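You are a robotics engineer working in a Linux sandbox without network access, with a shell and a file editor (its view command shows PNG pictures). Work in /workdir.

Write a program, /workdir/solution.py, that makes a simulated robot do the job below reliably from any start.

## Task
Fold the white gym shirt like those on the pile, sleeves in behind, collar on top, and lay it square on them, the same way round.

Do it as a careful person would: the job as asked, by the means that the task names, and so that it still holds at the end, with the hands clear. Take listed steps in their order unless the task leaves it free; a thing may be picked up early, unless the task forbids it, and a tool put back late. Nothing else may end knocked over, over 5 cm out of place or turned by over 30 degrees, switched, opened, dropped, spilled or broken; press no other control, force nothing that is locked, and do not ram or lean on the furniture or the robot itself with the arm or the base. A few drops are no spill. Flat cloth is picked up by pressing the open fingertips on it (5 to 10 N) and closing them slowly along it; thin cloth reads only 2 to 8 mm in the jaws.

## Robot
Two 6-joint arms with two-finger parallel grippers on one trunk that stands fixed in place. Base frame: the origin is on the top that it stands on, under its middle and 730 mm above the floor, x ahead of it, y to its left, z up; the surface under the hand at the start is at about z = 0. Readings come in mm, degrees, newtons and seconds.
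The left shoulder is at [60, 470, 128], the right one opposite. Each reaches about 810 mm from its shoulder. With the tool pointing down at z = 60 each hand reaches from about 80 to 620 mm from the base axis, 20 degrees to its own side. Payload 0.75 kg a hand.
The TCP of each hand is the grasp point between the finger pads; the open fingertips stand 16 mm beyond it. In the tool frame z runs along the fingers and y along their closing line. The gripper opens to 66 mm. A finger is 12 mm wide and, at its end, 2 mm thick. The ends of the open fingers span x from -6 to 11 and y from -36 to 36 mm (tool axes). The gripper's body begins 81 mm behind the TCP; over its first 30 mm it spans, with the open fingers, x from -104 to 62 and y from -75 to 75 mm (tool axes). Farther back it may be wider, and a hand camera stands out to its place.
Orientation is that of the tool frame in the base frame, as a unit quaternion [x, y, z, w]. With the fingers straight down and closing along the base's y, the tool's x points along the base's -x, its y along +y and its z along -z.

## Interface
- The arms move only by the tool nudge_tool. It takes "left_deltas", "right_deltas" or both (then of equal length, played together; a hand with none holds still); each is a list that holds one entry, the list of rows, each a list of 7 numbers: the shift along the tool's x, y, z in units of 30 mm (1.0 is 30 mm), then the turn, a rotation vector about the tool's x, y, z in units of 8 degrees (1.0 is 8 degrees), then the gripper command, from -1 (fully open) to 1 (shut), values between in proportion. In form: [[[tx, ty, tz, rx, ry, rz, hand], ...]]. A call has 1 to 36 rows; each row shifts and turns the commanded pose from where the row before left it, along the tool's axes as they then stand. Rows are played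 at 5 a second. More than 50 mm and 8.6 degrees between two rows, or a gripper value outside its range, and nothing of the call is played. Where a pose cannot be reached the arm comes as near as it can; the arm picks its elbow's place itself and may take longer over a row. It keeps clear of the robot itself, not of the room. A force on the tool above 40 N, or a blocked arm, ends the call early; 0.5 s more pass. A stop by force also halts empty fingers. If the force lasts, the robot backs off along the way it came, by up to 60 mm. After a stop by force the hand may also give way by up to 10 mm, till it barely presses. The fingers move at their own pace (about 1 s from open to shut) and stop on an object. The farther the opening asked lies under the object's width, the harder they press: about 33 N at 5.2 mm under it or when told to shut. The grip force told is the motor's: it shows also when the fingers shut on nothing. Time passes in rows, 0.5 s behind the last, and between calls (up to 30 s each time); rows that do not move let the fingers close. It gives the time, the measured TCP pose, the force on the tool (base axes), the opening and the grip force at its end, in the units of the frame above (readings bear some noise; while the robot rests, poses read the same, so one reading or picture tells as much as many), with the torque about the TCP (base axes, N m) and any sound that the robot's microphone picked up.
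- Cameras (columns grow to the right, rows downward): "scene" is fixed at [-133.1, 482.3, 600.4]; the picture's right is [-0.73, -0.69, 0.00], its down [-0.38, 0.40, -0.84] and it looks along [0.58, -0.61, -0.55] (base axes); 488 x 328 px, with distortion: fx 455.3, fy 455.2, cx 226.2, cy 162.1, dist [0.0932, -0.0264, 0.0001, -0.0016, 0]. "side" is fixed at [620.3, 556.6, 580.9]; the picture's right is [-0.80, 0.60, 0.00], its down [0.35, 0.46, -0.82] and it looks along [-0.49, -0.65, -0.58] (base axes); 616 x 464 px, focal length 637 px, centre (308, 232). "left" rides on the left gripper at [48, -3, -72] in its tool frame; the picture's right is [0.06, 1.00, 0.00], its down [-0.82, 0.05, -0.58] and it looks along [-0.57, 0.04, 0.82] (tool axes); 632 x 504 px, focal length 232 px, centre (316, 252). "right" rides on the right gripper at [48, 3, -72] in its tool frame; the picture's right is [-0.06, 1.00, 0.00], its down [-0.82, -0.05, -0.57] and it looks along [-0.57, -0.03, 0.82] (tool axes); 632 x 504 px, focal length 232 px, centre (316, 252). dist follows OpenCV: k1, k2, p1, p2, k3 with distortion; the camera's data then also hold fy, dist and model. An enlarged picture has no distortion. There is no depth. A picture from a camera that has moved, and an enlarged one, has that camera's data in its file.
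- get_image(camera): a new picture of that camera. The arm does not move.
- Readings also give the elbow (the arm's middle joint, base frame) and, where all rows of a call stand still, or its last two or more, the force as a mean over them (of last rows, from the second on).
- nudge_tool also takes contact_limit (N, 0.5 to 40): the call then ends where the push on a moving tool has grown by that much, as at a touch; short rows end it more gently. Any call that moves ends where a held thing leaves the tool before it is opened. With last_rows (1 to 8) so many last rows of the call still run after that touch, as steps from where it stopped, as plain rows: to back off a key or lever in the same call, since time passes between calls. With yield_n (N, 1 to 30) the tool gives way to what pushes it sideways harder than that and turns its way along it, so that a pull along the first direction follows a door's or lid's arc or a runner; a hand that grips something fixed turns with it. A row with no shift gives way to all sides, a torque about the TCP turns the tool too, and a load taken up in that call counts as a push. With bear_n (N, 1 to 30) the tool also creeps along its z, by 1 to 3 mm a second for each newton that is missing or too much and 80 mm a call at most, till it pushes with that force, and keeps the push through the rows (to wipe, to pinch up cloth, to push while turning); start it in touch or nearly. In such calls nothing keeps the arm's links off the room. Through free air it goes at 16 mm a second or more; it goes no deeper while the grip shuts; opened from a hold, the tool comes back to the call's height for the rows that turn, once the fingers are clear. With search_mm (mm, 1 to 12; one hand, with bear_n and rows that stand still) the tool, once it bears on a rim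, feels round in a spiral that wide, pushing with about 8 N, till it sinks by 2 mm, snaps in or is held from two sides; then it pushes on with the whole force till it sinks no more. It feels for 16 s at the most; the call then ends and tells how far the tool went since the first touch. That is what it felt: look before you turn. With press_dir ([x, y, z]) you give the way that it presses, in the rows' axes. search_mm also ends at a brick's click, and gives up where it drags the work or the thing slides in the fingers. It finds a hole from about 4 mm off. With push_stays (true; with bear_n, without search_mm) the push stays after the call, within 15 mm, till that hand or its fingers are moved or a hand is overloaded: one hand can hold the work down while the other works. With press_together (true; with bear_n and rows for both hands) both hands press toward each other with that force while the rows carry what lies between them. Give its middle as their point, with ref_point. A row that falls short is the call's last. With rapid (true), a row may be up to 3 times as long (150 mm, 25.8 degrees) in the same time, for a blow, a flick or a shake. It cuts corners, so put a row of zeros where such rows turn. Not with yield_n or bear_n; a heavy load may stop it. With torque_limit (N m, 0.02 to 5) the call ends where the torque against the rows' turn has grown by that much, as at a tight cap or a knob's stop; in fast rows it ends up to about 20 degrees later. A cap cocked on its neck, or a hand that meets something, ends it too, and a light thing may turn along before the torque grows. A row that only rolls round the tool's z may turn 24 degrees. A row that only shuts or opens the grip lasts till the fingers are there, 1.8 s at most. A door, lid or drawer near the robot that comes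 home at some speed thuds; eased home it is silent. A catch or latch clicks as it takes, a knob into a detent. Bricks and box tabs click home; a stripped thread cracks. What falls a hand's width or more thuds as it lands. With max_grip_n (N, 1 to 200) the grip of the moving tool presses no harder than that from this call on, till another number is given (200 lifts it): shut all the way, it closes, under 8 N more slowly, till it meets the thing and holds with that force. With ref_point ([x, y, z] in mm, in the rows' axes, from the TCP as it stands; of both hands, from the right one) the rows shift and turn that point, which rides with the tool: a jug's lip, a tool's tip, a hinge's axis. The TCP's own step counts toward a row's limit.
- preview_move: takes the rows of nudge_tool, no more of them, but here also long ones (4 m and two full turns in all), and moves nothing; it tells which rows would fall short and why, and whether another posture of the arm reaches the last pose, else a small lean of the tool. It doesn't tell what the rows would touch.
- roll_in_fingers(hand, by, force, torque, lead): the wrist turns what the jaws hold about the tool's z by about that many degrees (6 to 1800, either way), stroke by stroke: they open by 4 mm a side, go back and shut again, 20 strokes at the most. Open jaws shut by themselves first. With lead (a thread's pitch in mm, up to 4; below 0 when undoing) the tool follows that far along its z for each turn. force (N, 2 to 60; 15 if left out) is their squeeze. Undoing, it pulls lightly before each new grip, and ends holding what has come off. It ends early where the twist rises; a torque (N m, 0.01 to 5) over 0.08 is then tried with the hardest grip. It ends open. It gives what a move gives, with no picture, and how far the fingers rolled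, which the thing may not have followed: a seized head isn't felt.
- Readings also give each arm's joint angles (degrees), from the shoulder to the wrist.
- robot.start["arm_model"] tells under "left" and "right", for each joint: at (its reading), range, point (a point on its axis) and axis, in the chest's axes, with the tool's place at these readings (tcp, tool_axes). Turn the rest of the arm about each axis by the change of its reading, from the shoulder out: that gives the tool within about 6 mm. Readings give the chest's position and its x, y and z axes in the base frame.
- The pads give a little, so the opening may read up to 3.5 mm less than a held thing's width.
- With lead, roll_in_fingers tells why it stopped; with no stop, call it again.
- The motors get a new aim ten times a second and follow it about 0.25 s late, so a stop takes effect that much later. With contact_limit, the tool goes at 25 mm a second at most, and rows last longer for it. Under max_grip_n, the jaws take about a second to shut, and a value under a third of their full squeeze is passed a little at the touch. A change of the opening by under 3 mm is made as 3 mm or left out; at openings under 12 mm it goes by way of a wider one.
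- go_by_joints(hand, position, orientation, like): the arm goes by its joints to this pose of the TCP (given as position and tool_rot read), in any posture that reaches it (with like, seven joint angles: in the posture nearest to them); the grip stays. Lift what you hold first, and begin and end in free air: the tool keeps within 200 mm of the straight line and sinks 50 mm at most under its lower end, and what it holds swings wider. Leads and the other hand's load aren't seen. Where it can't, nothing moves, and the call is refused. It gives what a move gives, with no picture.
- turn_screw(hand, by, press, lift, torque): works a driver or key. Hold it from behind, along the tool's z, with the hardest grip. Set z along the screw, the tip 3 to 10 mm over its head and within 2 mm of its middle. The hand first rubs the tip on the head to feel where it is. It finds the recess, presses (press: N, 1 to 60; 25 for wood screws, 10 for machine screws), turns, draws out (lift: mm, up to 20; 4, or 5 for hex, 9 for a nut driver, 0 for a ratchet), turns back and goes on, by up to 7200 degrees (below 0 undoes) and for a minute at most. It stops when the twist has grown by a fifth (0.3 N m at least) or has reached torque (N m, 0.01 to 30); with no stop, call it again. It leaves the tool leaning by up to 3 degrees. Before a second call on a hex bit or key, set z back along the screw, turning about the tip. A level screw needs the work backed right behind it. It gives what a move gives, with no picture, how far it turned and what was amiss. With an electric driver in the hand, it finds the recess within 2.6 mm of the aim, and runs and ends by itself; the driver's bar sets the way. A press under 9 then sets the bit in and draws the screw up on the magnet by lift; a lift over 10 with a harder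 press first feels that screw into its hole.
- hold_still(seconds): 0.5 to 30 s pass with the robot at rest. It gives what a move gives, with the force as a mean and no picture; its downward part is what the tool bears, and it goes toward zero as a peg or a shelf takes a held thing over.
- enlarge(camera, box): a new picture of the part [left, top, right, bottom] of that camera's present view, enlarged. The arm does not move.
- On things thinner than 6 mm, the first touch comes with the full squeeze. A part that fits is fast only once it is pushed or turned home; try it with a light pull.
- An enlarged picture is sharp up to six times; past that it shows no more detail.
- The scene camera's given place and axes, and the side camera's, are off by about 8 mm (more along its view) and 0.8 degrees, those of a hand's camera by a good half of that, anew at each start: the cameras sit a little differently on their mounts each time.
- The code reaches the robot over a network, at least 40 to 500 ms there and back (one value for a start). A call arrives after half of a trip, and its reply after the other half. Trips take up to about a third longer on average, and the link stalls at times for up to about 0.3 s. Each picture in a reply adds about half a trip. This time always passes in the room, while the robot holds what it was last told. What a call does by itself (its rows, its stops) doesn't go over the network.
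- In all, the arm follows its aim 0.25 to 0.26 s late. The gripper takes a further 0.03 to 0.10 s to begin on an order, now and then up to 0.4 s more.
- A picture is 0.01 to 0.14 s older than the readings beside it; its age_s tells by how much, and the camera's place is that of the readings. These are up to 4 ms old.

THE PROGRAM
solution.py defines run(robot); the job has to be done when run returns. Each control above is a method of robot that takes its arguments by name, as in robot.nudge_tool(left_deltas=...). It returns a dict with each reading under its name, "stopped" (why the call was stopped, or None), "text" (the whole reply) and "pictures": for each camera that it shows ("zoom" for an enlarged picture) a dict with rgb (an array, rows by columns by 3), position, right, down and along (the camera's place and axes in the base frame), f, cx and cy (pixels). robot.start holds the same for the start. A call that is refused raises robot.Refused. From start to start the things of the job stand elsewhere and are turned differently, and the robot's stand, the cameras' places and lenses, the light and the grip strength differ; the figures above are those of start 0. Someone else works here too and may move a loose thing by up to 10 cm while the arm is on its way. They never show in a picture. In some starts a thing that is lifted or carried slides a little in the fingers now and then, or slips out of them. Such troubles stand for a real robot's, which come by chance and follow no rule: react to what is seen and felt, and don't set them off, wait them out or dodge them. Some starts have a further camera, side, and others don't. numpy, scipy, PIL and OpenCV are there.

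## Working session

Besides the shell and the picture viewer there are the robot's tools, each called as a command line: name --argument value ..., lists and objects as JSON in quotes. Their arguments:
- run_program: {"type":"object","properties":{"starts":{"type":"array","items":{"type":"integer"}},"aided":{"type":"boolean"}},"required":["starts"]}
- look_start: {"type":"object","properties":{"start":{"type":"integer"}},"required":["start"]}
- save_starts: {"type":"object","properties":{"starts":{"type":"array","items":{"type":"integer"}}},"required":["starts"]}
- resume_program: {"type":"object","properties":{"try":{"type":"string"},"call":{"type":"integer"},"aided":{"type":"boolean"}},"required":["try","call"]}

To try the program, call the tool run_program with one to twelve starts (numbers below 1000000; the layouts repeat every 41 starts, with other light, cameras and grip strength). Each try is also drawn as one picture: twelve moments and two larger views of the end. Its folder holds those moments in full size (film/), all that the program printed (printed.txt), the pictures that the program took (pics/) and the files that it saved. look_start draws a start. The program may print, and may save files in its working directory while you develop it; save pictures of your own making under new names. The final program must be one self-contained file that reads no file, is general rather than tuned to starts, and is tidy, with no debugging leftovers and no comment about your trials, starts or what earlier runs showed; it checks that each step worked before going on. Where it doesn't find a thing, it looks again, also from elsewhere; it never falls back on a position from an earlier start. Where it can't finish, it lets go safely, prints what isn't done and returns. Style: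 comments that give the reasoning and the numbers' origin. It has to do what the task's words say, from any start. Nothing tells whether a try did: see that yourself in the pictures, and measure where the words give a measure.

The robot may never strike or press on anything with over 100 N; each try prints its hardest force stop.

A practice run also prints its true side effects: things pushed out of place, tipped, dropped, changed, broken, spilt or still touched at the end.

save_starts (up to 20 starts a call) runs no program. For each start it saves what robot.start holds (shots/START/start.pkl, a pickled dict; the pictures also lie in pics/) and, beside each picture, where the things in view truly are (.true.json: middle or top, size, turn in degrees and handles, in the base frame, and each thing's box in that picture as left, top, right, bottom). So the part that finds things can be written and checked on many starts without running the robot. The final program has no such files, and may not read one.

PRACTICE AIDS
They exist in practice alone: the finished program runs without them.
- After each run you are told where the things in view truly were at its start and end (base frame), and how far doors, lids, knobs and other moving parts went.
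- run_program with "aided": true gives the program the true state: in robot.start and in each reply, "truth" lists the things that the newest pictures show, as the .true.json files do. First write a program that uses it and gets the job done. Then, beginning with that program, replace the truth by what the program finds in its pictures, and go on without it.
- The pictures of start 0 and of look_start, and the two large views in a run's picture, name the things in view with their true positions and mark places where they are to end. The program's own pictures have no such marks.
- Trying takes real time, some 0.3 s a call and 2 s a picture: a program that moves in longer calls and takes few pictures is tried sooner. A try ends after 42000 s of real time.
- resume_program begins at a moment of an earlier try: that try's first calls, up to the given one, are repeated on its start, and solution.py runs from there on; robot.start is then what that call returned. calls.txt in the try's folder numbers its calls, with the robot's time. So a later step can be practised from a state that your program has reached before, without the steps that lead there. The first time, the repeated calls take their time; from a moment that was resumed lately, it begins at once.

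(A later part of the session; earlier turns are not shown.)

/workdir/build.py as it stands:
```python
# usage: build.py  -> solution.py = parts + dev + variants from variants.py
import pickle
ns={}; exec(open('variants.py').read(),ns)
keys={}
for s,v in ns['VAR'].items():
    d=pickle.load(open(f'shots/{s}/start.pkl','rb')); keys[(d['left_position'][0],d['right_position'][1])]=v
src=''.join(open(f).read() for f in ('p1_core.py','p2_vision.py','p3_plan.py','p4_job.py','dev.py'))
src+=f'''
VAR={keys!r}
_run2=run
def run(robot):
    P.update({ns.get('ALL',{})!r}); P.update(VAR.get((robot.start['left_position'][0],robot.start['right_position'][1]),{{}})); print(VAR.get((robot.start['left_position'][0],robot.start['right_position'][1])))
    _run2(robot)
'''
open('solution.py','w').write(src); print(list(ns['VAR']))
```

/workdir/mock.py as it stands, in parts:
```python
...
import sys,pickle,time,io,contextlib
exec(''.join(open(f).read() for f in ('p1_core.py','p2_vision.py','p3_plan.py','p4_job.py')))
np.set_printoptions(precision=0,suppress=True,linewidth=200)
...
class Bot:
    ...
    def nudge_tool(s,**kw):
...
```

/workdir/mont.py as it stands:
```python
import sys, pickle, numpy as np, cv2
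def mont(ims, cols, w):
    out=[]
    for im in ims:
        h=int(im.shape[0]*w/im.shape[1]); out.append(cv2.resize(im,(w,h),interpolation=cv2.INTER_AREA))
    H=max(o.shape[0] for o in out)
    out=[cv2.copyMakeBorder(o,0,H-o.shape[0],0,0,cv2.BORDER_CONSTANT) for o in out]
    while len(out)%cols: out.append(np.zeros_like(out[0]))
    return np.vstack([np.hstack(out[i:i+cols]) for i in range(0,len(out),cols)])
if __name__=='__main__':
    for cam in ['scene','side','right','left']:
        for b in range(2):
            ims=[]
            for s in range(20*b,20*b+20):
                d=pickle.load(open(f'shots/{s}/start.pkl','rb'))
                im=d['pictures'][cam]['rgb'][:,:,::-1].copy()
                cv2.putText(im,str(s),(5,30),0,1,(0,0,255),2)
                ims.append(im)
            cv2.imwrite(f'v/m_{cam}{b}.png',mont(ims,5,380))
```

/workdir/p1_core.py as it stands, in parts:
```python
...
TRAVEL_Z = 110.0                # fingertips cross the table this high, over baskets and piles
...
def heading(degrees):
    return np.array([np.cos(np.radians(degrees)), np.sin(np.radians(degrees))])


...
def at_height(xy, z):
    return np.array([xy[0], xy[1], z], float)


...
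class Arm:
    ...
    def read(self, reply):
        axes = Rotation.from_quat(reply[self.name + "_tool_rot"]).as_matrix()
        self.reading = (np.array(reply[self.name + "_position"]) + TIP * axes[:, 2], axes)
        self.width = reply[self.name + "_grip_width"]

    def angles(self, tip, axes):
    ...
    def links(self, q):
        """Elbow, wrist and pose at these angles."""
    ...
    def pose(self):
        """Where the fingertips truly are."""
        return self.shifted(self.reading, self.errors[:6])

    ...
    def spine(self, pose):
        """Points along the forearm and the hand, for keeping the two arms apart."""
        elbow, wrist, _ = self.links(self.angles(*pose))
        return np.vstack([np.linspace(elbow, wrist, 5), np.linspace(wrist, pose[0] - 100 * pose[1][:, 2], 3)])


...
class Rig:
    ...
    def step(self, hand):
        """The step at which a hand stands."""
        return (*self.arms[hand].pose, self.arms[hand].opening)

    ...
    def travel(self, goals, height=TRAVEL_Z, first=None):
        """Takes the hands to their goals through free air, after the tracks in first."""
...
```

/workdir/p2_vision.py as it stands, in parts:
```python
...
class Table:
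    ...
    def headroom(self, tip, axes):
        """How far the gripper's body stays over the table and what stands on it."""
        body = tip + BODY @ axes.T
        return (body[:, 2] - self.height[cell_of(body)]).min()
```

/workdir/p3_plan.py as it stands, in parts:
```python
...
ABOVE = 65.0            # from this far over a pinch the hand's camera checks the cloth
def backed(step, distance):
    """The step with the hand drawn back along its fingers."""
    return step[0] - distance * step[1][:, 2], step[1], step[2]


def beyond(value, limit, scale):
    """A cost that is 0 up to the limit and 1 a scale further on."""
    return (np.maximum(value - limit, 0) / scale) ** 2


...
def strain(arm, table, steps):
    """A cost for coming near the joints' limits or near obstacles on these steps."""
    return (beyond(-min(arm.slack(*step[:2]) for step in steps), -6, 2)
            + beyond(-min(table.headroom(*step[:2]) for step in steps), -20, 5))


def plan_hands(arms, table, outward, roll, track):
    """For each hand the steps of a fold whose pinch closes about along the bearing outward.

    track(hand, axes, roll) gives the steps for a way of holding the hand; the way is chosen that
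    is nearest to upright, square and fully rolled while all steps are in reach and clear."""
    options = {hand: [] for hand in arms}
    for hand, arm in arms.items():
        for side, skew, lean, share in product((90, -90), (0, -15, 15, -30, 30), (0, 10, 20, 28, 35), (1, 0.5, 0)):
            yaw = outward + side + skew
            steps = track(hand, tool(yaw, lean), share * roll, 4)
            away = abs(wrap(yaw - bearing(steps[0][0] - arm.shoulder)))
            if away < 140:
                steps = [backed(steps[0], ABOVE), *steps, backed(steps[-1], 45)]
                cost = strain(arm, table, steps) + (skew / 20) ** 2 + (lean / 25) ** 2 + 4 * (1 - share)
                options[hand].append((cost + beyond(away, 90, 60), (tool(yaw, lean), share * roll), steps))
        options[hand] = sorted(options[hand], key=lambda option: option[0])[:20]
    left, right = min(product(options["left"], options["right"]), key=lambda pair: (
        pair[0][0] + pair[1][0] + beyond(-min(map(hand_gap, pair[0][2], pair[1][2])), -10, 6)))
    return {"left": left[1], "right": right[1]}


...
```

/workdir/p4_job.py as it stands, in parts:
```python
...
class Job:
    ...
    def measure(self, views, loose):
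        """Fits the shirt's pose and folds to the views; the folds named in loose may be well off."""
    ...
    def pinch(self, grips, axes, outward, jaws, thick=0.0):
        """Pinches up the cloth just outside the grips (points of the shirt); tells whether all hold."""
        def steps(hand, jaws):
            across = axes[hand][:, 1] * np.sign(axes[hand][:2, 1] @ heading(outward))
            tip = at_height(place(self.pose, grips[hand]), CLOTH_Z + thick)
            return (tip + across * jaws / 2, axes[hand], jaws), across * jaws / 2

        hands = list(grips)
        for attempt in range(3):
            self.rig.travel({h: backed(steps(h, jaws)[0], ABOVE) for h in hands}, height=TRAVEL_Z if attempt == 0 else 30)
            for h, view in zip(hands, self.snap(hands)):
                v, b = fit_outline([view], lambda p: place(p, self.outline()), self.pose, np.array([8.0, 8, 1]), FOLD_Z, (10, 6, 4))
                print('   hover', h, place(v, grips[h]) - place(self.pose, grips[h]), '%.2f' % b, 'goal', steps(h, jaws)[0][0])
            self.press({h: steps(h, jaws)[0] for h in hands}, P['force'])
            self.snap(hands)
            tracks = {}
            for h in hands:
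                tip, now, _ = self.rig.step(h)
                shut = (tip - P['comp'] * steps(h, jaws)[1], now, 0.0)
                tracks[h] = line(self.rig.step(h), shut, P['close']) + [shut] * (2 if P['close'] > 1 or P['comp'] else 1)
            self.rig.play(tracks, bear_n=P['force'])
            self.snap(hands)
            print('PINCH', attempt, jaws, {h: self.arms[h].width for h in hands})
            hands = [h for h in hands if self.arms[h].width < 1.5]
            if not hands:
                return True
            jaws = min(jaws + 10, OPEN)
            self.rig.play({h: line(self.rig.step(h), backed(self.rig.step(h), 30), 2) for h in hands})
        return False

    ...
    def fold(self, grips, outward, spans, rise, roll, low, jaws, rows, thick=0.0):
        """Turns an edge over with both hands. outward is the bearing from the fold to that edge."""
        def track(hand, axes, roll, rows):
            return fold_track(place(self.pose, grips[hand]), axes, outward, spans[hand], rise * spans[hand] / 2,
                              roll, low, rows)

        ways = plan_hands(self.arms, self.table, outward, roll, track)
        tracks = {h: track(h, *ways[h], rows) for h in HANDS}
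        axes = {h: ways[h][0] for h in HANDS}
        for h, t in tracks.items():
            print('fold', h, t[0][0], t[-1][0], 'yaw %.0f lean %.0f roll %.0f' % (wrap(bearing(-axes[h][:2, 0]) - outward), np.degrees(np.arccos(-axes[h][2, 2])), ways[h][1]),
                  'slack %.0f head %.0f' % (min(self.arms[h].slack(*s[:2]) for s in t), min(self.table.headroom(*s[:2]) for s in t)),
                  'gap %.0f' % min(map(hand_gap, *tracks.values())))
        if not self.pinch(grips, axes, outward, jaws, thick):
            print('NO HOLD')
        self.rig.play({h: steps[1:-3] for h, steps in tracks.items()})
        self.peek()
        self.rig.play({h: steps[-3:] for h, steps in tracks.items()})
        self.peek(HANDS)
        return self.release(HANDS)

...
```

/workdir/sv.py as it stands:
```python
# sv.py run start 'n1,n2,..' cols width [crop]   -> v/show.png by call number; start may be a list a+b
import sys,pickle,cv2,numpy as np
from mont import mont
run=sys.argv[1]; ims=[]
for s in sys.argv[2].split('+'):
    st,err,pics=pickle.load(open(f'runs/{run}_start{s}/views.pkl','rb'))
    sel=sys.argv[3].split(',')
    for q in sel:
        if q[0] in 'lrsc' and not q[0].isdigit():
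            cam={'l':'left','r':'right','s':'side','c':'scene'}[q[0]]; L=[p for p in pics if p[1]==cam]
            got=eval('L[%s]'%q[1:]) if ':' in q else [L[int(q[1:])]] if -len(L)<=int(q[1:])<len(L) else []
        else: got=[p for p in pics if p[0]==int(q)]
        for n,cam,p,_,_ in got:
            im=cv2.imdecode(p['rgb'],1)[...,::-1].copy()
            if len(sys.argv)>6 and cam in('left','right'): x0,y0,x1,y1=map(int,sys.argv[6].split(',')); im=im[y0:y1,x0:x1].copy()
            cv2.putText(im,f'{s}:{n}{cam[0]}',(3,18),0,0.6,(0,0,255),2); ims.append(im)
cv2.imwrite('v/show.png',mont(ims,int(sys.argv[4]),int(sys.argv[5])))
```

```bash
cd /workdir && python3 - <<'E'
s=open('p3_plan.py').read()
s=s.replace('''            + beyond(-min(table.headroom(*step[:2]) for step in steps), -20, 5))''','''            + beyond(-min(table.headroom(*step[:2]) for step in steps), -20, 5)
            + beyond(-min(np.linalg.norm(arm.spine(step)[:, :2], axis=1).min() for step in steps), -150, 15))''')
s=s.replace("elbow, wrist, _ = self.links(self.angles(*pose))","elbow, wrist, _ = self.links(self.angles(*pose[:2]))")
open('p3_plan.py','w').write(s)
s=open('p1_core.py').read()
s=s.replace("elbow, wrist, _ = self.links(self.angles(*pose))","elbow, wrist, _ = self.links(self.angles(*pose[:2]))")
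open('p1_core.py','w').write(s)
s=open('p4_job.py').read()
s=s.replace("self.rig.travel({h: backed(steps(h, jaws)[0], ABOVE) for h in hands}, height=TRAVEL_Z if attempt == 0 else 30)","self.rig.travel({h: backed(steps(h, jaws)[0], ABOVE) for h in hands}, height=80 if attempt == 0 else 30)")
open('p4_job.py','w').write(s)
E
cat > variants.py <<'E'
VAR={0:{}, 1:dict(pin=50,pout=14), 4:dict(over=60,rise=0.75), 5:dict(proll=60,hangroll=40,hrise=0.6), 7:dict(pin=24,pout=16,bow=35,hjaws=56), 9:dict(layrows=6,bow=0,hrise=0.9), 13:dict(pin=44,pout=20,proll=0,hout=0),
 21:dict(two=True,push=70), 15:dict(two=True,push=70,pin=26,rise=0.75), 12:dict(two=True,pin=44,hjaws=40), 16:dict(two=True,push=70,over=35,hout=16), 33:dict(two=True,inset=28,bow=30)}
E
python3 mock.py 0,1,4,5,7,9,13,21,15,12,16,33 | grep -E "==|!!|carry left|Trace|Error|line" | cut -c1-420
```

```text
== 0
   !! call rows 12 slack -3 -3 gap 259 handgap 45 head 164 post 272 t=37
== 1
   !! call rows 12 slack -5 -4 gap 257 handgap 44 head 164 post 272 t=36
== 4
   !! call rows 12 slack -3 -3 gap 259 handgap 45 head 164 post 272 t=38
== 5
   !! call rows 12 slack -3 -3 gap 258 handgap 45 head 164 post 272 t=37
== 7
   !! call rows 12 slack -3 -3 gap 258 handgap 45 head 164 post 272 t=37
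   !! call rows 10 slack -9 17 gap 234 handgap 26 head 120 post 334 t=83
   !! call rows 3 slack -20 11 gap 249 handgap 46 head 71 post 445 t=84
   !! call rows 5 slack -20 11 gap 249 handgap 46 head 71 post 445 t=86
   !! call rows 6 slack -6 10 gap 224 handgap 21 head 59 post 430 t=88
== 9
   !! call rows 10 slack 22 -2 gap 375 handgap 211 head 999 post 274 t=3
   !! call rows 12 slack -3 -3 gap 259 handgap 45 head 164 post 272 t=38
== 13
   !! call rows 12 slack -3 -3 gap 258 handgap 45 head 164 post 272 t=37
   !! call rows 10 slack -6 18 gap 235 handgap 27 head 120 post 334 t=83
   !! call rows 3 slack -14 12 gap 246 handgap 43 head 71 post 443 t=84
   !! call rows 5 slack -14 12 gap 246 handgap 43 head 71 post 443 t=86
   !! call rows 6 slack -7 11 gap 223 handgap 20 head 59 post 431 t=88
== 21
   !! call rows 12 slack -3 -3 gap 258 handgap 45 head 164 post 272 t=38
carry left [([358.0, 72.0, 8.0], '29', [0.0, -34.0, -94.0]), ([309.0, 72.0, 108.0], '41', [0.0, -34.0, -94.0]), ([250.0, 72.0, 254.0], '44', [0.0, -34.0, -94.0]), ([434.0, -196.0, 284.0], '-48', [-11.0, -98.0, -16.0]), ([434.0, -196.0, 239.0], '-36', [-11.0, -98.0, -16.0]), ([315.0, -175.0, 162.0], '9', [8.0, -67.0, -74.0]), ([225.0, -159.0, 56.0], '23', [20.0, -54.0, -81.0])]
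   !! call rows 14 slack -20 18 gap 217 handgap 21 head 224 post 279 t=113
   !! call rows 10 slack -20 21 gap 210 handgap 23 head 183 post 255 t=116
== 15
   !! call rows 10 slack 22 -4 gap 302 handgap 144 head 999 post 320 t=3
   !! call rows 12 slack -3 -3 gap 258 handgap 45 head 164 post 272 t=38
carry left [([366.0, 72.0, 8.0], '30', [0.0, -34.0, -94.0]), ([315.0, 72.0, 113.0], '42', [0.0, -34.0, -94.0]), ([253.0, 72.0, 262.0], '42', [0.0, -34.0, -94.0]), ([432.0, -185.0, 292.0], '9', [27.0, -95.0, -17.0]), ([432.0, -185.0, 247.0], '6', [26.0, -90.0, -34.0]), ([312.0, -220.0, 166.0], '6', [47.0, -66.0, -58.0]), ([220.0, -246.0, 56.0], '13', [32.0, -71.0, -63.0])]
== 12
   !! call rows 12 slack -3 2 gap 263 handgap 49 head 164 post 272 t=35
   !! call rows 3 slack 4 -2 gap 248 handgap 45 head 71 post 438 t=82
   !! call rows 5 slack 4 -2 gap 248 handgap 45 head 71 post 438 t=84
   !! call rows 6 slack 4 -2 gap 222 handgap 19 head 59 post 427 t=86
carry left [([347.0, 73.0, 8.0], '28', [0.0, -34.0, -94.0]), ([301.0, 73.0, 102.0], '39', [0.0, -34.0, -94.0]), ([245.0, 73.0, 243.0], '46', [0.0, -34.0, -94.0]), ([380.0, -142.0, 273.0], '16', [13.0, -86.0, -50.0]), ([380.0, -142.0, 228.0], '8', [12.0, -76.0, -64.0]), ([266.0, -160.0, 157.0], '8', [30.0, -46.0, -84.0]), ([181.0, -173.0, 56.0], '23', [8.0, -49.0, -87.0])]
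== 16
   !! call rows 12 slack -3 -3 gap 259 handgap 45 head 164 post 272 t=37
carry left [([358.0, 72.0, 8.0], '29', [0.0, -34.0, -94.0]), ([309.0, 72.0, 108.0], '41', [0.0, -34.0, -94.0]), ([250.0, 72.0, 254.0], '44', [0.0, -34.0, -94.0]), ([405.0, -157.0, 284.0], '17', [21.0, -92.0, -34.0]), ([405.0, -157.0, 239.0], '13', [19.0, -84.0, -50.0]), ([277.0, -187.0, 162.0], '11', [34.0, -58.0, -74.0]), ([179.0, -209.0, 56.0], '20', [14.0, -63.0, -77.0])]
== 33
   !! call rows 12 slack -3 -3 gap 258 handgap 45 head 164 post 272 t=38
carry left [([358.0, 64.0, 8.0], '30', [0.0, -34.0, -94.0]), ([309.0, 64.0, 108.0], '41', [0.0, -34.0, -94.0]), ([250.0, 64.0, 254.0], '44', [0.0, -34.0, -94.0]), ([402.0, -214.0, 284.0], '4', [21.0, -96.0, -16.0]), ([402.0, -214.0, 239.0], '10', [15.0, -97.0, -17.0]), ([268.0, -235.0, 178.0], '5', [39.0, -71.0, -58.0]), ([193.0, -247.0, 56.0], '11', [12.0, -76.0, -64.0])]
```

```bash
cd /workdir && python3 - <<'E'
s=open('p3_plan.py').read()
s=s.replace("def plan_hands(arms, table, outward, roll, track):","def plan_hands(arms, table, outward, roll, track, jaws):")
s=s.replace("steps = [backed(steps[0], ABOVE), *steps, backed(steps[-1], 45)]","""pinch = (steps[0][0] + at_height(heading(outward) * jaws / 2, 0), *steps[0][1:])
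                steps = [backed(pinch, ABOVE), pinch, *steps, backed(steps[-1], 45)]""")
open('p3_plan.py','w').write(s)
s=open('p4_job.py').read()
s=s.replace("plan_hands(self.arms, self.table, outward, roll, track)","plan_hands(self.arms, self.table, outward, roll, track, jaws)")
open('p4_job.py','w').write(s)
E
sed -i 's/21:dict/14:dict/' variants.py
python3 mock.py 7,13,14,12 | grep -E "==|!!|carry left|fold|Trace|Error|line" | cut -c1-420; python3 build.py
```

```text
== 7
fold left [564. 226.   2.] [324. 226.  14.] yaw -90 lean 10 roll 35 slack 8 head 43 gap 140
fold right [472. -86.   2.] [396. -86.  14.] yaw 90 lean 10 roll 35 slack 16 head 43 gap 140
fold left [116. 226.   2.] [356. 226.  14.] yaw 90 lean 0 roll 35 slack 22 head 50 gap 101
fold right [208. -86.   2.] [284. -86.  14.] yaw -90 lean 0 roll 35 slack 25 head 50 gap 101
fold left [564.  74.   2.] [230.  74.  26.] yaw -75 lean 28 roll 25 slack 7 head 45 gap 40
fold right [564. -74.   2.] [230. -74.  26.] yaw 75 lean 28 roll 25 slack 7 head 45 gap 40
== 13
fold left [564. 226.   2.] [324. 226.  14.] yaw -90 lean 10 roll 35 slack 8 head 43 gap 140
fold right [472. -86.   2.] [396. -86.  14.] yaw 90 lean 10 roll 35 slack 16 head 43 gap 140
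fold left [116. 226.   2.] [356. 226.  14.] yaw 90 lean 0 roll 35 slack 22 head 50 gap 101
fold right [208. -86.   2.] [284. -86.  14.] yaw -90 lean 0 roll 35 slack 25 head 50 gap 101
fold left [566.  74.   2.] [228.  74.  26.] yaw -75 lean 28 roll 25 slack 7 head 45 gap 40
fold right [566. -74.   2.] [228. -74.  26.] yaw 75 lean 28 roll 25 slack 7 head 45 gap 40
== 14
fold left [565. 236.   2.] [324. 236.  14.] yaw -90 lean 10 roll 35 slack 7 head 43 gap 141
fold right [473. -78.   2.] [396. -78.  14.] yaw 90 lean 10 roll 18 slack 22 head 33 gap 141
fold left [115. 236.   2.] [356. 236.  14.] yaw 90 lean 0 roll 35 slack 20 head 50 gap 103
fold right [207. -78.   2.] [284. -78.  14.] yaw -90 lean 0 roll 35 slack 24 head 50 gap 103
fold left [574.  75.   2.] [215.  75.  26.] yaw -60 lean 28 roll 25 slack 16 head 39 gap 34
fold right [574. -75.   2.] [215. -75.  26.] yaw 60 lean 28 roll 25 slack 16 head 25 gap 34
carry left [([355.0, 73.0, 8.0], '29', [0.0, -34.0, -94.0]), ([306.0, 73.0, 108.0], '41', [0.0, -34.0, -94.0]), ([248.0, 73.0, 253.0], '44', [0.0, -34.0, -94.0]), ([330.0, -125.0, 283.0], '20', [30.0, -70.0, -64.0]), ([330.0, -125.0, 238.0], '11', [26.0, -59.0, -77.0]), ([219.0, -173.0, 162.0], '25', [19.0, -62.0, -76.0]), ([136.0, -209.0, 56.0], '12', [6.0, -52.0, -85.0])]
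== 12
fold left [564. 227.   2.] [325. 227.  14.] yaw -90 lean 10 roll 35 slack 8 head 43 gap 140
fold right [472. -86.   2.] [397. -86.  14.] yaw 90 lean 10 roll 18 slack 23 head 33 gap 140
fold left [116. 227.   2.] [355. 227.  14.] yaw 90 lean 0 roll 35 slack 22 head 50 gap 101
fold right [208. -86.   2.] [283. -86.  14.] yaw -90 lean 0 roll 35 slack 26 head 34 gap 101
fold left [580.  75.   2.] [212.  75.  26.] yaw -60 lean 28 roll 25 slack 16 head 39 gap 35
fold right [580. -75.   2.] [212. -75.  26.] yaw 60 lean 28 roll 25 slack 16 head 14 gap 35
carry left [([347.0, 73.0, 8.0], '28', [0.0, -34.0, -94.0]), ([301.0, 73.0, 102.0], '39', [0.0, -34.0, -94.0]), ([245.0, 73.0, 243.0], '46', [0.0, -34.0, -94.0]), ([380.0, -142.0, 273.0], '16', [13.0, -86.0, -50.0]), ([380.0, -142.0, 228.0], '8', [12.0, -76.0, -64.0]), ([266.0, -160.0, 157.0], '8', [30.0, -46.0, -84.0]), ([181.0, -173.0, 56.0], '23', [8.0, -49.0, -87.0])]
[0, 1, 4, 5, 7, 9, 13, 14, 15, 12, 16, 33]
```

run_program --starts '[0,1,4,5,7,9,13,14,15,12,16,33]' --aided true

```text
start 0: the program ran to its end; ended at 146 s after 147 calls; force stops 0; side effects: none; picture: runs/012_start0/film.png
truly, at the start (base frame, mm): white gym shirt middle [366.0, 122.0, 2.0], its own corners (two of the hem, then the upper outer ends) [[137.0, -47.0, 2.0], [133.0, 286.0, 2.0], [478.0, 376.0, 3.0], [484.0, -129.0, 3.0]], the middle of its top edge [569.0, 125.0, 2.0], 100% lying open; peg basket middle [362.0, 520.0, 35.0], turned -90.0 degrees; folded gym shirt middle [324.0, -340.0, 31.0], turned -93.0 degrees; folded gym shirt middle [334.0, -351.0, 10.0], turned -95.0 degrees
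truly, at the end (base frame, mm): white gym shirt middle [339.0, -345.0, 61.0], its own corners (two of the hem, then the upper outer ends) [[432.0, -258.0, 46.0], [423.0, -436.0, 54.0], [391.0, -287.0, 72.0], [398.0, -367.0, 60.0]], the middle of its top edge [425.0, -347.0, 43.0], 26% lying open; folded gym shirt middle [324.0, -340.0, 31.0], turned -93.0 degrees; folded gym shirt middle [334.0, -351.0, 10.0], turned -95.0 degrees; peg basket middle [362.0, 520.0, 35.0], turned -90.0 degrees
{}

start 1: the program ran to its end; ended at 215 s after 171 calls; force stops 0; side effects: none; picture: runs/012_start1/film.png
truly, at the start (base frame, mm): white gym shirt middle [416.0, 35.0, 2.0], its own corners (two of the hem, then the upper outer ends) [[214.0, -167.0, 2.0], [161.0, 162.0, 2.0], [488.0, 302.0, 3.0], [570.0, -195.0, 3.0]], the middle of its top edge [616.0, 68.0, 2.0], 100% lying open; peg basket middle [312.0, 470.0, 35.0], turned -90.0 degrees; folded gym shirt middle [399.0, -407.0, 31.0], turned -75.0 degrees; folded gym shirt middle [413.0, -406.0, 10.0], turned -78.0 degrees
truly, at the end (base frame, mm): white gym shirt middle [426.0, -413.0, 57.0], its own corners (two of the hem, then the upper outer ends) [[308.0, -492.0, 52.0], [500.0, -489.0, 11.0], [545.0, -432.0, 5.0], [503.0, -308.0, 14.0]], the middle of its top edge [482.0, -394.0, 43.0], 32% lying open; folded gym shirt middle [399.0, -407.0, 31.0], turned -75.0 degrees; folded gym shirt middle [413.0, -406.0, 10.0], turned -78.0 degrees; peg basket middle [312.0, 470.0, 35.0], turned -90.0 degrees
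{'pin': 50, 'pout': 14}

start 4: the program ran to its end; ended at 159 s after 144 calls; force stops 0; side effects: none; picture: runs/012_start4/film.png
truly, at the start (base frame, mm): white gym shirt middle [424.0, 106.0, 2.0], its own corners (two of the hem, then the upper outer ends) [[171.0, -25.0, 2.0], [219.0, 304.0, 2.0], [574.0, 339.0, 3.0], [501.0, -160.0, 3.0]], the middle of its top edge [625.0, 77.0, 2.0], 100% lying open; folded gym shirt middle [276.0, -285.0, 31.0], turned -98.0 degrees; peg basket middle [362.0, 520.0, 35.0], turned -90.0 degrees; folded gym shirt middle [284.0, -300.0, 10.0], turned -101.0 degrees
truly, at the end (base frame, mm): white gym shirt middle [298.0, -298.0, 61.0], its own corners (two of the hem, then the upper outer ends) [[399.0, -260.0, 41.0], [363.0, -363.0, 43.0], [386.0, -275.0, 47.0], [375.0, -321.0, 50.0]], the middle of its top edge [398.0, -307.0, 46.0], 26% lying open; folded gym shirt middle [275.0, -285.0, 31.0], turned -98.0 degrees; folded gym shirt middle [284.0, -300.0, 10.0], turned -101.0 degrees; peg basket middle [362.0, 520.0, 35.0], turned -90.0 degrees
{'over': 60, 'rise': 0.75}

start 5: the program ran to its end; ended at 172 s after 144 calls; force stops 0; side effects: none; picture: runs/012_start5/film.png
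truly, at the start (base frame, mm): white gym shirt middle [437.0, 92.0, 2.0], its own corners (two of the hem, then the upper outer ends) [[200.0, -67.0, 2.0], [212.0, 266.0, 2.0], [561.0, 340.0, 3.0], [543.0, -164.0, 3.0]], the middle of its top edge [640.0, 85.0, 2.0], 100% lying open; peg basket middle [362.0, 470.0, 35.0], turned -90.0 degrees; folded gym shirt middle [331.0, -371.0, 31.0], turned -96.0 degrees; folded gym shirt middle [340.0, -385.0, 10.0], turned -98.0 degrees
truly, at the end (base frame, mm): white gym shirt middle [351.0, -383.0, 60.0], its own corners (two of the hem, then the upper outer ends) [[433.0, -336.0, 48.0], [420.0, -454.0, 43.0], [421.0, -349.0, 52.0], [399.0, -433.0, 61.0]], the middle of its top edge [447.0, -409.0, 39.0], 25% lying open; folded gym shirt middle [331.0, -371.0, 31.0], turned -96.0 degrees; folded gym shirt middle [340.0, -385.0, 10.0], turned -98.0 degrees; peg basket middle [362.0, 470.0, 35.0], turned -90.0 degrees
{'proll': 60, 'hangroll': 40, 'hrise': 0.6}

start 7: the program ran to its end; ended at 152 s after 144 calls; force stops 0; side effects: none; picture: runs/012_start7/film.png
truly, at the start (base frame, mm): white gym shirt middle [379.0, 98.0, 2.0], its own corners (two of the hem, then the upper outer ends) [[151.0, -72.0, 2.0], [145.0, 260.0, 2.0], [490.0, 352.0, 3.0], [498.0, -152.0, 3.0]], the middle of its top edge [582.0, 102.0, 2.0], 100% lying open; folded gym shirt middle [291.0, -322.0, 31.0], turned -115.0 degrees; peg basket middle [362.0, 520.0, 35.0], turned -90.0 degrees; folded gym shirt middle [295.0, -328.0, 10.0], turned -118.0 degrees
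truly, at the end (base frame, mm): white gym shirt middle [324.0, -344.0, 64.0], its own corners (two of the hem, then the upper outer ends) [[404.0, -314.0, 45.0], [329.0, -401.0, 43.0], [391.0, -447.0, 28.0], [436.0, -319.0, 46.0]], the middle of its top edge [377.0, -345.0, 48.0], 29% lying open; folded gym shirt middle [291.0, -322.0, 31.0], turned -115.0 degrees; folded gym shirt middle [295.0, -328.0, 10.0], turned -118.0 degrees; peg basket middle [362.0, 520.0, 35.0], turned -90.0 degrees
{'pin': 24, 'pout': 16, 'bow': 35, 'hjaws': 56}

start 9: the program ran to its end; ended at 193 s after 163 calls; force stops 0; side effects: none; picture: runs/012_start9/film.png
truly, at the start (base frame, mm): white gym shirt middle [399.0, 128.0, 2.0], its own corners (two of the hem, then the upper outer ends) [[141.0, 7.0, 2.0], [202.0, 334.0, 2.0], [558.0, 355.0, 3.0], [465.0, -141.0, 3.0]], the middle of its top edge [598.0, 91.0, 2.0], 100% lying open; peg basket middle [312.0, 570.0, 35.0], turned -90.0 degrees; folded gym shirt middle [370.0, -293.0, 31.0], turned -96.0 degrees; folded gym shirt middle [379.0, -307.0, 10.0], turned -99.0 degrees
truly, at the end (base frame, mm): white gym shirt middle [413.0, -262.0, 53.0], its own corners (two of the hem, then the upper outer ends) [[306.0, -368.0, 59.0], [401.0, -308.0, 43.0], [389.0, -177.0, 9.0], [440.0, -228.0, 47.0]], the middle of its top edge [463.0, -144.0, 2.0], 28% lying open; folded gym shirt middle [370.0, -293.0, 31.0], turned -96.0 degrees; folded gym shirt middle [379.0, -307.0, 10.0], turned -99.0 degrees; peg basket middle [312.0, 570.0, 35.0], turned -90.0 degrees
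{'layrows': 6, 'bow': 0, 'hrise': 0.9}

start 13: the program ran to its end; ended at 173 s after 154 calls; force stops 0; side effects: gym shirt is still touched; picture: runs/012_start13/film.png
truly, at the start (base frame, mm): white gym shirt middle [373.0, 74.0, 2.0], its own corners (two of the hem, then the upper outer ends) [[159.0, -115.0, 2.0], [126.0, 216.0, 2.0], [462.0, 336.0, 3.0], [512.0, -166.0, 3.0]], the middle of its top edge [575.0, 94.0, 2.0], 100% lying open; peg basket middle [362.0, 520.0, 35.0], turned -90.0 degrees; folded gym shirt middle [295.0, -388.0, 31.0], turned -98.0 degrees; folded gym shirt middle [304.0, -403.0, 10.0], turned -101.0 degrees
truly, at the end (base frame, mm): white gym shirt middle [314.0, -405.0, 57.0], its own corners (two of the hem, then the upper outer ends) [[184.0, -452.0, 43.0], [385.0, -492.0, 36.0], [428.0, -454.0, 19.0], [432.0, -357.0, 5.0]], the middle of its top edge [373.0, -402.0, 47.0], 32% lying open; folded gym shirt middle [295.0, -388.0, 31.0], turned -98.0 degrees; folded gym shirt middle [304.0, -403.0, 10.0], turned -101.0 degrees; peg basket middle [362.0, 520.0, 35.0], turned -90.0 degrees
{'pin': 44, 'pout': 20, 'proll': 0, 'hout': 0}

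start 14: the program ran to its end; ended at 192 s after 174 calls; force stops 0; side effects: gym pile was pushed out of place; gym shirt is still touched; picture: runs/012_start14/film.png
truly, at the start (base frame, mm): white gym shirt middle [347.0, 102.0, 2.0], its own corners (two of the hem, then the upper outer ends) [[95.0, -31.0, 2.0], [140.0, 299.0, 2.0], [495.0, 337.0, 3.0], [426.0, -163.0, 3.0]], the middle of its top edge [548.0, 75.0, 2.0], 100% lying open; folded gym shirt middle [246.0, -242.0, 31.0], turned -67.0 degrees; folded gym shirt middle [259.0, -245.0, 10.0], turned -70.0 degrees; peg basket middle [362.0, 520.0, 35.0], turned -90.0 degrees
truly, at the end (base frame, mm): white gym shirt middle [247.0, -332.0, 46.0], its own corners (two of the hem, then the upper outer ends) [[165.0, -429.0, 14.0], [324.0, -387.0, 37.0], [382.0, -312.0, 44.0], [274.0, -261.0, 43.0]], the middle of its top edge [373.0, -249.0, 43.0], 40% lying open; folded gym shirt middle [272.0, -306.0, 31.0], turned -69.0 degrees; folded gym shirt middle [284.0, -304.0, 10.0], turned -70.0 degrees; peg basket middle [362.0, 520.0, 35.0], turned -90.0 degrees
{'two': True, 'push': 70}

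start 15: the program ran to its end; ended at 197 s after 171 calls; force stops 0; side effects: gym pile was pushed out of place; picture: runs/012_start15/film.png
truly, at the start (base frame, mm): white gym shirt middle [319.0, 147.0, 2.0], its own corners (two of the hem, then the upper outer ends) [[70.0, 9.0, 2.0], [108.0, 339.0, 2.0], [462.0, 385.0, 3.0], [404.0, -117.0, 3.0]], the middle of its top edge [521.0, 124.0, 2.0], 100% lying open; folded gym shirt middle [331.0, -289.0, 31.0], turned -74.0 degrees; folded gym shirt middle [345.0, -288.0, 10.0], turned -77.0 degrees; peg basket middle [312.0, 520.0, 35.0], turned -90.0 degrees
truly, at the end (base frame, mm): white gym shirt middle [402.0, -425.0, 45.0], its own corners (two of the hem, then the upper outer ends) [[436.0, -333.0, 43.0], [405.0, -440.0, 19.0], [448.0, -395.0, 49.0], [540.0, -370.0, 8.0]], the middle of its top edge [493.0, -427.0, 2.0], 26% lying open; folded gym shirt middle [350.0, -355.0, 31.0], turned -75.0 degrees; folded gym shirt middle [363.0, -352.0, 10.0], turned -77.0 degrees; peg basket middle [312.0, 520.0, 35.0], turned -90.0 degrees
{'two': True, 'push': 70, 'pin': 26, 'rise': 0.75}

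start 12: the program ran to its end; ended at 170 s after 165 calls; force stops 0; side effects: none; picture: runs/012_start12/film.png
truly, at the start (base frame, mm): white gym shirt middle [365.0, 170.0, 2.0], its own corners (two of the hem, then the upper outer ends) [[207.0, -67.0, 2.0], [89.0, 245.0, 2.0], [383.0, 447.0, 3.0], [561.0, -26.0, 3.0]], the middle of its top edge [555.0, 242.0, 2.0], 100% lying open; peg basket middle [312.0, 570.0, 35.0], turned -90.0 degrees; folded gym shirt middle [259.0, -235.0, 31.0], turned -82.0 degrees; folded gym shirt middle [273.0, -236.0, 10.0], turned -84.0 degrees
truly, at the end (base frame, mm): white gym shirt middle [255.0, -243.0, 57.0], its own corners (two of the hem, then the upper outer ends) [[355.0, -194.0, 64.0], [383.0, -274.0, 57.0], [262.0, -273.0, 43.0], [259.0, -241.0, 44.0]], the middle of its top edge [337.0, -246.0, 44.0], 28% lying open; folded gym shirt middle [259.0, -235.0, 31.0], turned -81.0 degrees; folded gym shirt middle [273.0, -236.0, 10.0], turned -84.0 degrees; peg basket middle [312.0, 570.0, 35.0], turned -90.0 degrees
{'two': True, 'pin': 44, 'hjaws': 40}

start 16: the program ran to its end; ended at 270 s after 171 calls; force stops 0; side effects: gym pile was pushed out of place; picture: runs/012_start16/film.png
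truly, at the start (base frame, mm): white gym shirt middle [355.0, 66.0, 2.0], its own corners (two of the hem, then the upper outer ends) [[126.0, -103.0, 2.0], [122.0, 230.0, 2.0], [467.0, 320.0, 3.0], [473.0, -185.0, 3.0]], the middle of its top edge [558.0, 69.0, 2.0], 100% lying open; folded gym shirt middle [279.0, -260.0, 31.0], turned -77.0 degrees; folded gym shirt middle [292.0, -259.0, 10.0], turned -80.0 degrees; peg basket middle [362.0, 520.0, 35.0], turned -90.0 degrees
truly, at the end (base frame, mm): white gym shirt middle [293.0, -336.0, 54.0], its own corners (two of the hem, then the upper outer ends) [[391.0, -307.0, 54.0], [424.0, -386.0, 52.0], [315.0, -357.0, 43.0], [268.0, -307.0, 42.0]], the middle of its top edge [385.0, -303.0, 43.0], 29% lying open; folded gym shirt middle [294.0, -327.0, 31.0], turned -79.0 degrees; folded gym shirt middle [308.0, -324.0, 10.0], turned -80.0 degrees; peg basket middle [362.0, 520.0, 35.0], turned -90.0 degrees
{'two': True, 'push': 70, 'over': 35, 'hout': 16}

start 33: the program ran to its end; ended at 197 s after 147 calls; force stops 0; side effects: none; picture: runs/012_start33/film.png
truly, at the start (base frame, mm): white gym shirt middle [332.0, 103.0, 2.0], its own corners (two of the hem, then the upper outer ends) [[63.0, 8.0, 2.0], [156.0, 328.0, 2.0], [513.0, 314.0, 3.0], [372.0, -171.0, 3.0]], the middle of its top edge [527.0, 47.0, 2.0], 100% lying open; peg basket middle [362.0, 520.0, 35.0], turned -90.0 degrees; folded gym shirt middle [288.0, -297.0, 31.0], turned -81.0 degrees; folded gym shirt middle [301.0, -297.0, 10.0], turned -83.0 degrees
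truly, at the end (base frame, mm): white gym shirt middle [283.0, -301.0, 50.0], its own corners (two of the hem, then the upper outer ends) [[324.0, -179.0, 2.0], [342.0, -400.0, 2.0], [372.0, -301.0, 43.0], [352.0, -279.0, 50.0]], the middle of its top edge [405.0, -280.0, 40.0], 36% lying open; folded gym shirt middle [288.0, -297.0, 31.0], turned -81.0 degrees; folded gym shirt middle [301.0, -297.0, 10.0], turned -83.0 degrees; peg basket middle [362.0, 520.0, 35.0], turned -90.0 degrees
{'two': True, 'inset': 28, 'bow': 30}
```

```bash
cd /workdir && cat > rs.sh <<'E'
#!/bin/sh
# rs.sh RUN starts... : summary of logs
r=$1; shift
for s in "$@"; do echo "== $s"; grep -E "PINCH|stopped|short|reach|measure|END|Trace|Error|Not done" runs/${r}_start$s/log.txt | sed -e 's/measure.*->//' -e "s/nudge_tool.*wall=[0-9]*//" -e "s/; the commanded.*//" -e "s/'//g" -e 's/  */ /g' | cut -c1-130 | tr '\n' '|'; echo; done
E
chmod +x rs.sh; ./rs.sh 012 0 1 4 5 7 9 13 14 15 12 16 33; python3 sv.py 012 0+1+4+5+7+9+13+14+15+12+16+33 'r-1' 4 480 130,0,510,300
```

```text
== 0
 [306.1 -92.6 82.1 0. 0. 0. 0. 0. 0. ] borne 0.82|PINCH 0 42 {left: 2.3, right: 3.8}| [308.3 -99. 82.1 0. 8.2 0. 0. 92.2 124.2] borne 0.99|PINCH 0 42 {left: 4.1, right: 3.8}| [ 300.5 -105. 82.7 4.4 13.2 89.9 76.8 92.5 125.7] borne 1.00| [608.3 -18.9 176. 7.7 9.2 97.5 73. 94. 115.5] borne 0.92|PINCH 0 46 {right: 0.3, left: 0.0}|PINCH 1 56 {right: 1.7, left: 2.0}| [609. -33. 173. 200. 219.9 93.3 78.6 92.8 114.2] borne 0.92|PINCH 0 48 {right: 3.5}|END t=146 wall=3378|
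== 1
 [ 333.4 -104.4 87.8 0. 0. 0. 0. 0. 0. ] borne 1.00|PINCH 0 42 {left: 0.0, right: 4.0}|PINCH 1 52 {left: 0.0}|PINCH 2 62 {left: 1.8}| [ 343.6 -105.1 86.9 0. 3.8 0. 0. 95. 92.9] borne 1.00|PINCH 0 42 {left: 3.9, right: 3.6}| [ 333.8 -108.4 87.1 0.3 4.1 96.4 90.9 96.6 93. ] borne 1.00| [612.5 -14.6 176.1 8. 5.2 102.1 88.7 98.3 88.7] borne 0.91|PINCH 0 46 {right: 3.4, left: 0.0}|PINCH 1 56 {left: 0.0}|PINCH 2 66 {left: 0.0}| [609.5 -25.6 174.1 200.1 193.4 101.3 89.8 97.2 88.7] borne 0.99|PINCH 0 64 {right: 3.4}|END t=215 wall=4988|
== 4
 [ 317.1 -106. 86.1 0. 0. 0. 0. 0. 0. ] borne 0.97|PINCH 0 42 {left: 2.5, right: 2.7}| [ 317.9 -106. 85.7 0. 10.6 0. 0. 93.5 113.6] borne 1.00|PINCH 0 42 {left: 3.0, right: 4.0}| [ 314.7 -110.4 86.9 4.6 10.9 94.7 79.1 95.8 113.2] borne 1.00| [611.9 -6.1 177.7 5.7 11.8 98.2 77.2 97.8 103.6] borne 0.94|PINCH 0 46 {right: 2.9, left: 1.3}|PINCH 1 56 {left: 1.9}| [617. -9.3 176.9 202.9 206.4 93.1 83.5 94.7 103.3] borne 0.98|PINCH 0 48 {right: 5.1}|END t=159 wall=3615|
== 5
 [ 321.7 -105.6 86.7 0. 0. 0. 0. 0. 0. ] borne 1.00|PINCH 0 42 {left: 2.6, right: 3.8}| [ 324.9 -106.3 85.8 0. 8.2 0. 0. 106.5 102. ] borne 1.00|PINCH 0 42 {left: 3.8, right: 3.8}| [ 324.8 -114.2 87.4 5.6 10.6 88.5 86. 108.4 101.1] borne 1.00| [610.9 -24.3 176.3 7.7 12.6 92.2 82.9 109.8 92.6] borne 0.93|PINCH 0 46 {right: 2.6, left: 0.0}|PINCH 1 56 {left: 2.3}| [614.9 -29.1 175. 206. 215.1 86. 85.3 107.7 92. ] borne 0.99|PINCH 0 48 {right: 5.2}|END t=172 wall=3936|
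== 7
 [ 329.8 -103.2 88.2 0. 0. 0. 0. 0. 0. ] borne 1.00|PINCH 0 42 {left: 2.6, right: 3.8}| [ 331.4 -105.6 87.8 0. 4.5 0. 0. 92.8 112.3] borne 0.99|PINCH 0 42 {left: 3.5, right: 3.5}| [ 326.9 -109.4 88.8 1.7 7.5 92.8 84.4 95.1 111.3] borne 1.00| [610.6 -16.1 175.8 10.2 12.6 101.8 81.5 102. 103.9] borne 0.91|PINCH 0 56 {right: 3.5, left: 0.0}|PINCH 1 66 {left: 2.2}| [611.5 -21.5 174. 195.9 211.6 95.3 86.6 100.1 101.4] borne 0.99|PINCH 0 40 {right: 2.9}|END t=152 wall=3560|
== 9
 [ 317. -103.9 85.4 0. 0. 0. 0. 0. 0. ] borne 0.98|PINCH 0 42 {left: 2.7, right: 2.9}| [ 321.8 -103.1 85.3 0. 7.6 0. 0. 96.8 107.5] borne 0.99|PINCH 0 42 {left: 4.0, right: 3.9}| [ 317.1 -108.9 86. 3.4 9.6 92.4 82.4 99. 105.9] borne 1.00| [609.1 -25.5 174.6 8.2 12.9 99.4 79.9 100.1 98.9] borne 0.92|PINCH 0 46 {right: 2.4, left: 0.0}|PINCH 1 56 {left: 0.0}|PINCH 2 66 {left: 0.0}| [612.7 -29.6 173. 175.5 208. 95.4 92. 100.4 97.8] borne 0.90|PINCH 0 48 {right: 0.0}|PINCH 1 58 {right: 3.6}|END t=192 wall=4644|
== 13
 [ 330.3 -104.5 87.6 0. 0. 0. 0. 0. 0. ] borne 1.00|PINCH 0 42 {left: 2.5, right: 4.1}| [ 337. -107.1 87.3 0. 4.6 0. 0. 99.4 102. ] borne 1.00|PINCH 0 42 {left: 3.9, right: 3.5}| [ 337.2 -112.2 89.2 1.8 6.8 92.7 81.6 101.3 100.6] borne 1.00| [611.5 -20.1 176.2 5.6 10.5 97.4 80.8 101.4 95.1] borne 0.96|PINCH 0 46 {right: 5.5, left: 0.0}|PINCH 1 56 {left: 0.0}|PINCH 2 66 {left: 0.0}| [615.7 -40.4 171.8 206.5 199.1 94.3 83.7 99.9 93.6] borne 0.98|PINCH 0 64 {right: 4.1}|END t=173 wall=4412|
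== 14
 [302.9 -87.5 80.2 0. 0. 0. 0. 0. 0. ] borne 0.70|PINCH 0 42 {left: 0.0, right: 2.8}|PINCH 1 52 {left: 1.6}| [307.9 -92.7 79.6 0. 3.6 0. 0. 89.8 126.1] borne 0.96|PINCH 0 42 {left: 2.5, right: 4.0}| [305.9 -99.4 80.7 1.5 8. 93.9 85.7 91.4 117.1] borne 1.00| [617.1 -8.6 176.5 6.1 11.7 104. 86.1 98.6 106.9] borne 0.94|PINCH 0 46 {right: 1.6, left: 0.0}|PINCH 1 56 {left: 0.0}|PINCH 2 66 {left: 0.0}| [621.5 -23.9 173.5 205. 214. 102.6 85. 98.4 102.9] borne 0.80|PINCH 0 48 {left: 7.4, right: 4.0}|END t=192 wall=4562|
== 15
 [ 288.7 -103.5 80.2 0. 0. 0. 0. 0. 0. ] borne 0.86|PINCH 0 42 {left: 2.6, right: 2.9}| [ 285.1 -107.2 79.3 0. 8.3 0. 0. 101.7 106.4] borne 1.00|PINCH 0 42 {left: 2.6, right: 3.5}| [ 282.5 -113.3 79.7 4.8 9.8 95.4 98.9 103.9 106.6] borne 1.00| [612.9 -20.3 176.7 5.6 13.4 99.7 96. 107.8 99.5] borne 0.94|PINCH 0 46 {right: 2.9, left: 2.6}| [613.3 -25.9 175.8 200. 200.4 96.9 94.7 106.4 97.4] borne 1.00|PINCH 0 40 {left: 0.0, right: 0.0}|PINCH 1 50 {left: 0.0, right: 0.0}|PINCH 2 60 {left: 0.0, right: 5.8}|END t=197 wall=4498|
== 12
 [313. -94.2 84.8 0. 0. 0. 0. 0. 0. ] borne 0.97|PINCH 0 42 {left: 2.8, right: 3.1}| [317.2 -98.6 84.5 0. 4.8 0. 0. 92.4 103.7] borne 1.00|PINCH 0 42 {left: 3.7, right: 3.7}| [ 318.1 -105.1 86.6 4.3 6.6 94.4 82.5 94.8 103.3] borne 1.00| [608.5 -12.1 176.3 9.5 5.7 97.1 81.5 95.9 98.9] borne 0.92|PINCH 0 40 {right: 0.0, left: 0.0}|PINCH 1 50 {right: 0.0, left: 0.0}|PINCH 2 60 {right: 0.0, left: 0.0}| [613.5 -20.8 174.4 221.1 205.6 93.7 83.1 96.9 96. ] borne 0.79|PINCH 0 58 {left: 6.8, right: 7.4}|END t=170 wall=3516|
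== 16
 [ 334.4 -100.2 89.1 0. 0. 0. 0. 0. 0. ] borne 1.00|PINCH 0 42 {left: 2.7, right: 2.7}| [ 334. -104.7 87.7 0. 4.7 0. 0. 102. 98. ] borne 0.99|PINCH 0 42 {left: 3.5, right: 4.3}| [ 334. -109.4 89.2 2. 6.3 94.7 86.8 104.1 97.2] borne 1.00| [603.1 -15.5 177.8 5.7 7.9 97.4 83.1 104.3 91.7] borne 0.97|PINCH 0 46 {right: 1.2, left: 0.0}|PINCH 1 56 {right: 0.0, left: 0.0}|PINCH 2 66 {right: 0.0, left: 0.0}| [611.5 -26.5 175.2 221.7 221.7 93.5 84.4 103.3 90.6] borne 0.80|PINCH 0 48 {left: 3.5, right: 3.1}|END t=269 wall=5060|
== 33
 [293.1 -98.1 81.2 0. 0. 0. 0. 0. 0. ] borne 0.80|PINCH 0 42 {left: 2.6, right: 3.3}| [ 296.8 -101. 81.1 0. 4. 0. 0. 95. 92.9] borne 0.98|PINCH 0 42 {left: 3.6, right: 4.0}| [ 288.9 -106.1 82.1 3.3 8.7 92.8 89.8 95.5 97.2] borne 1.00| [608.2 -15.9 176.4 9.3 12.3 100.8 84.6 99.4 93. ] borne 0.90|PINCH 0 46 {right: 2.6, left: 0.0}|PINCH 1 56 {left: 2.6}| [611.5 -24.5 174.4 206.8 219.6 97.6 88.6 98.9 92.5] borne 1.00|PINCH 0 48 {left: 6.3, right: 6.6}|END t=197 wall=4753|
```

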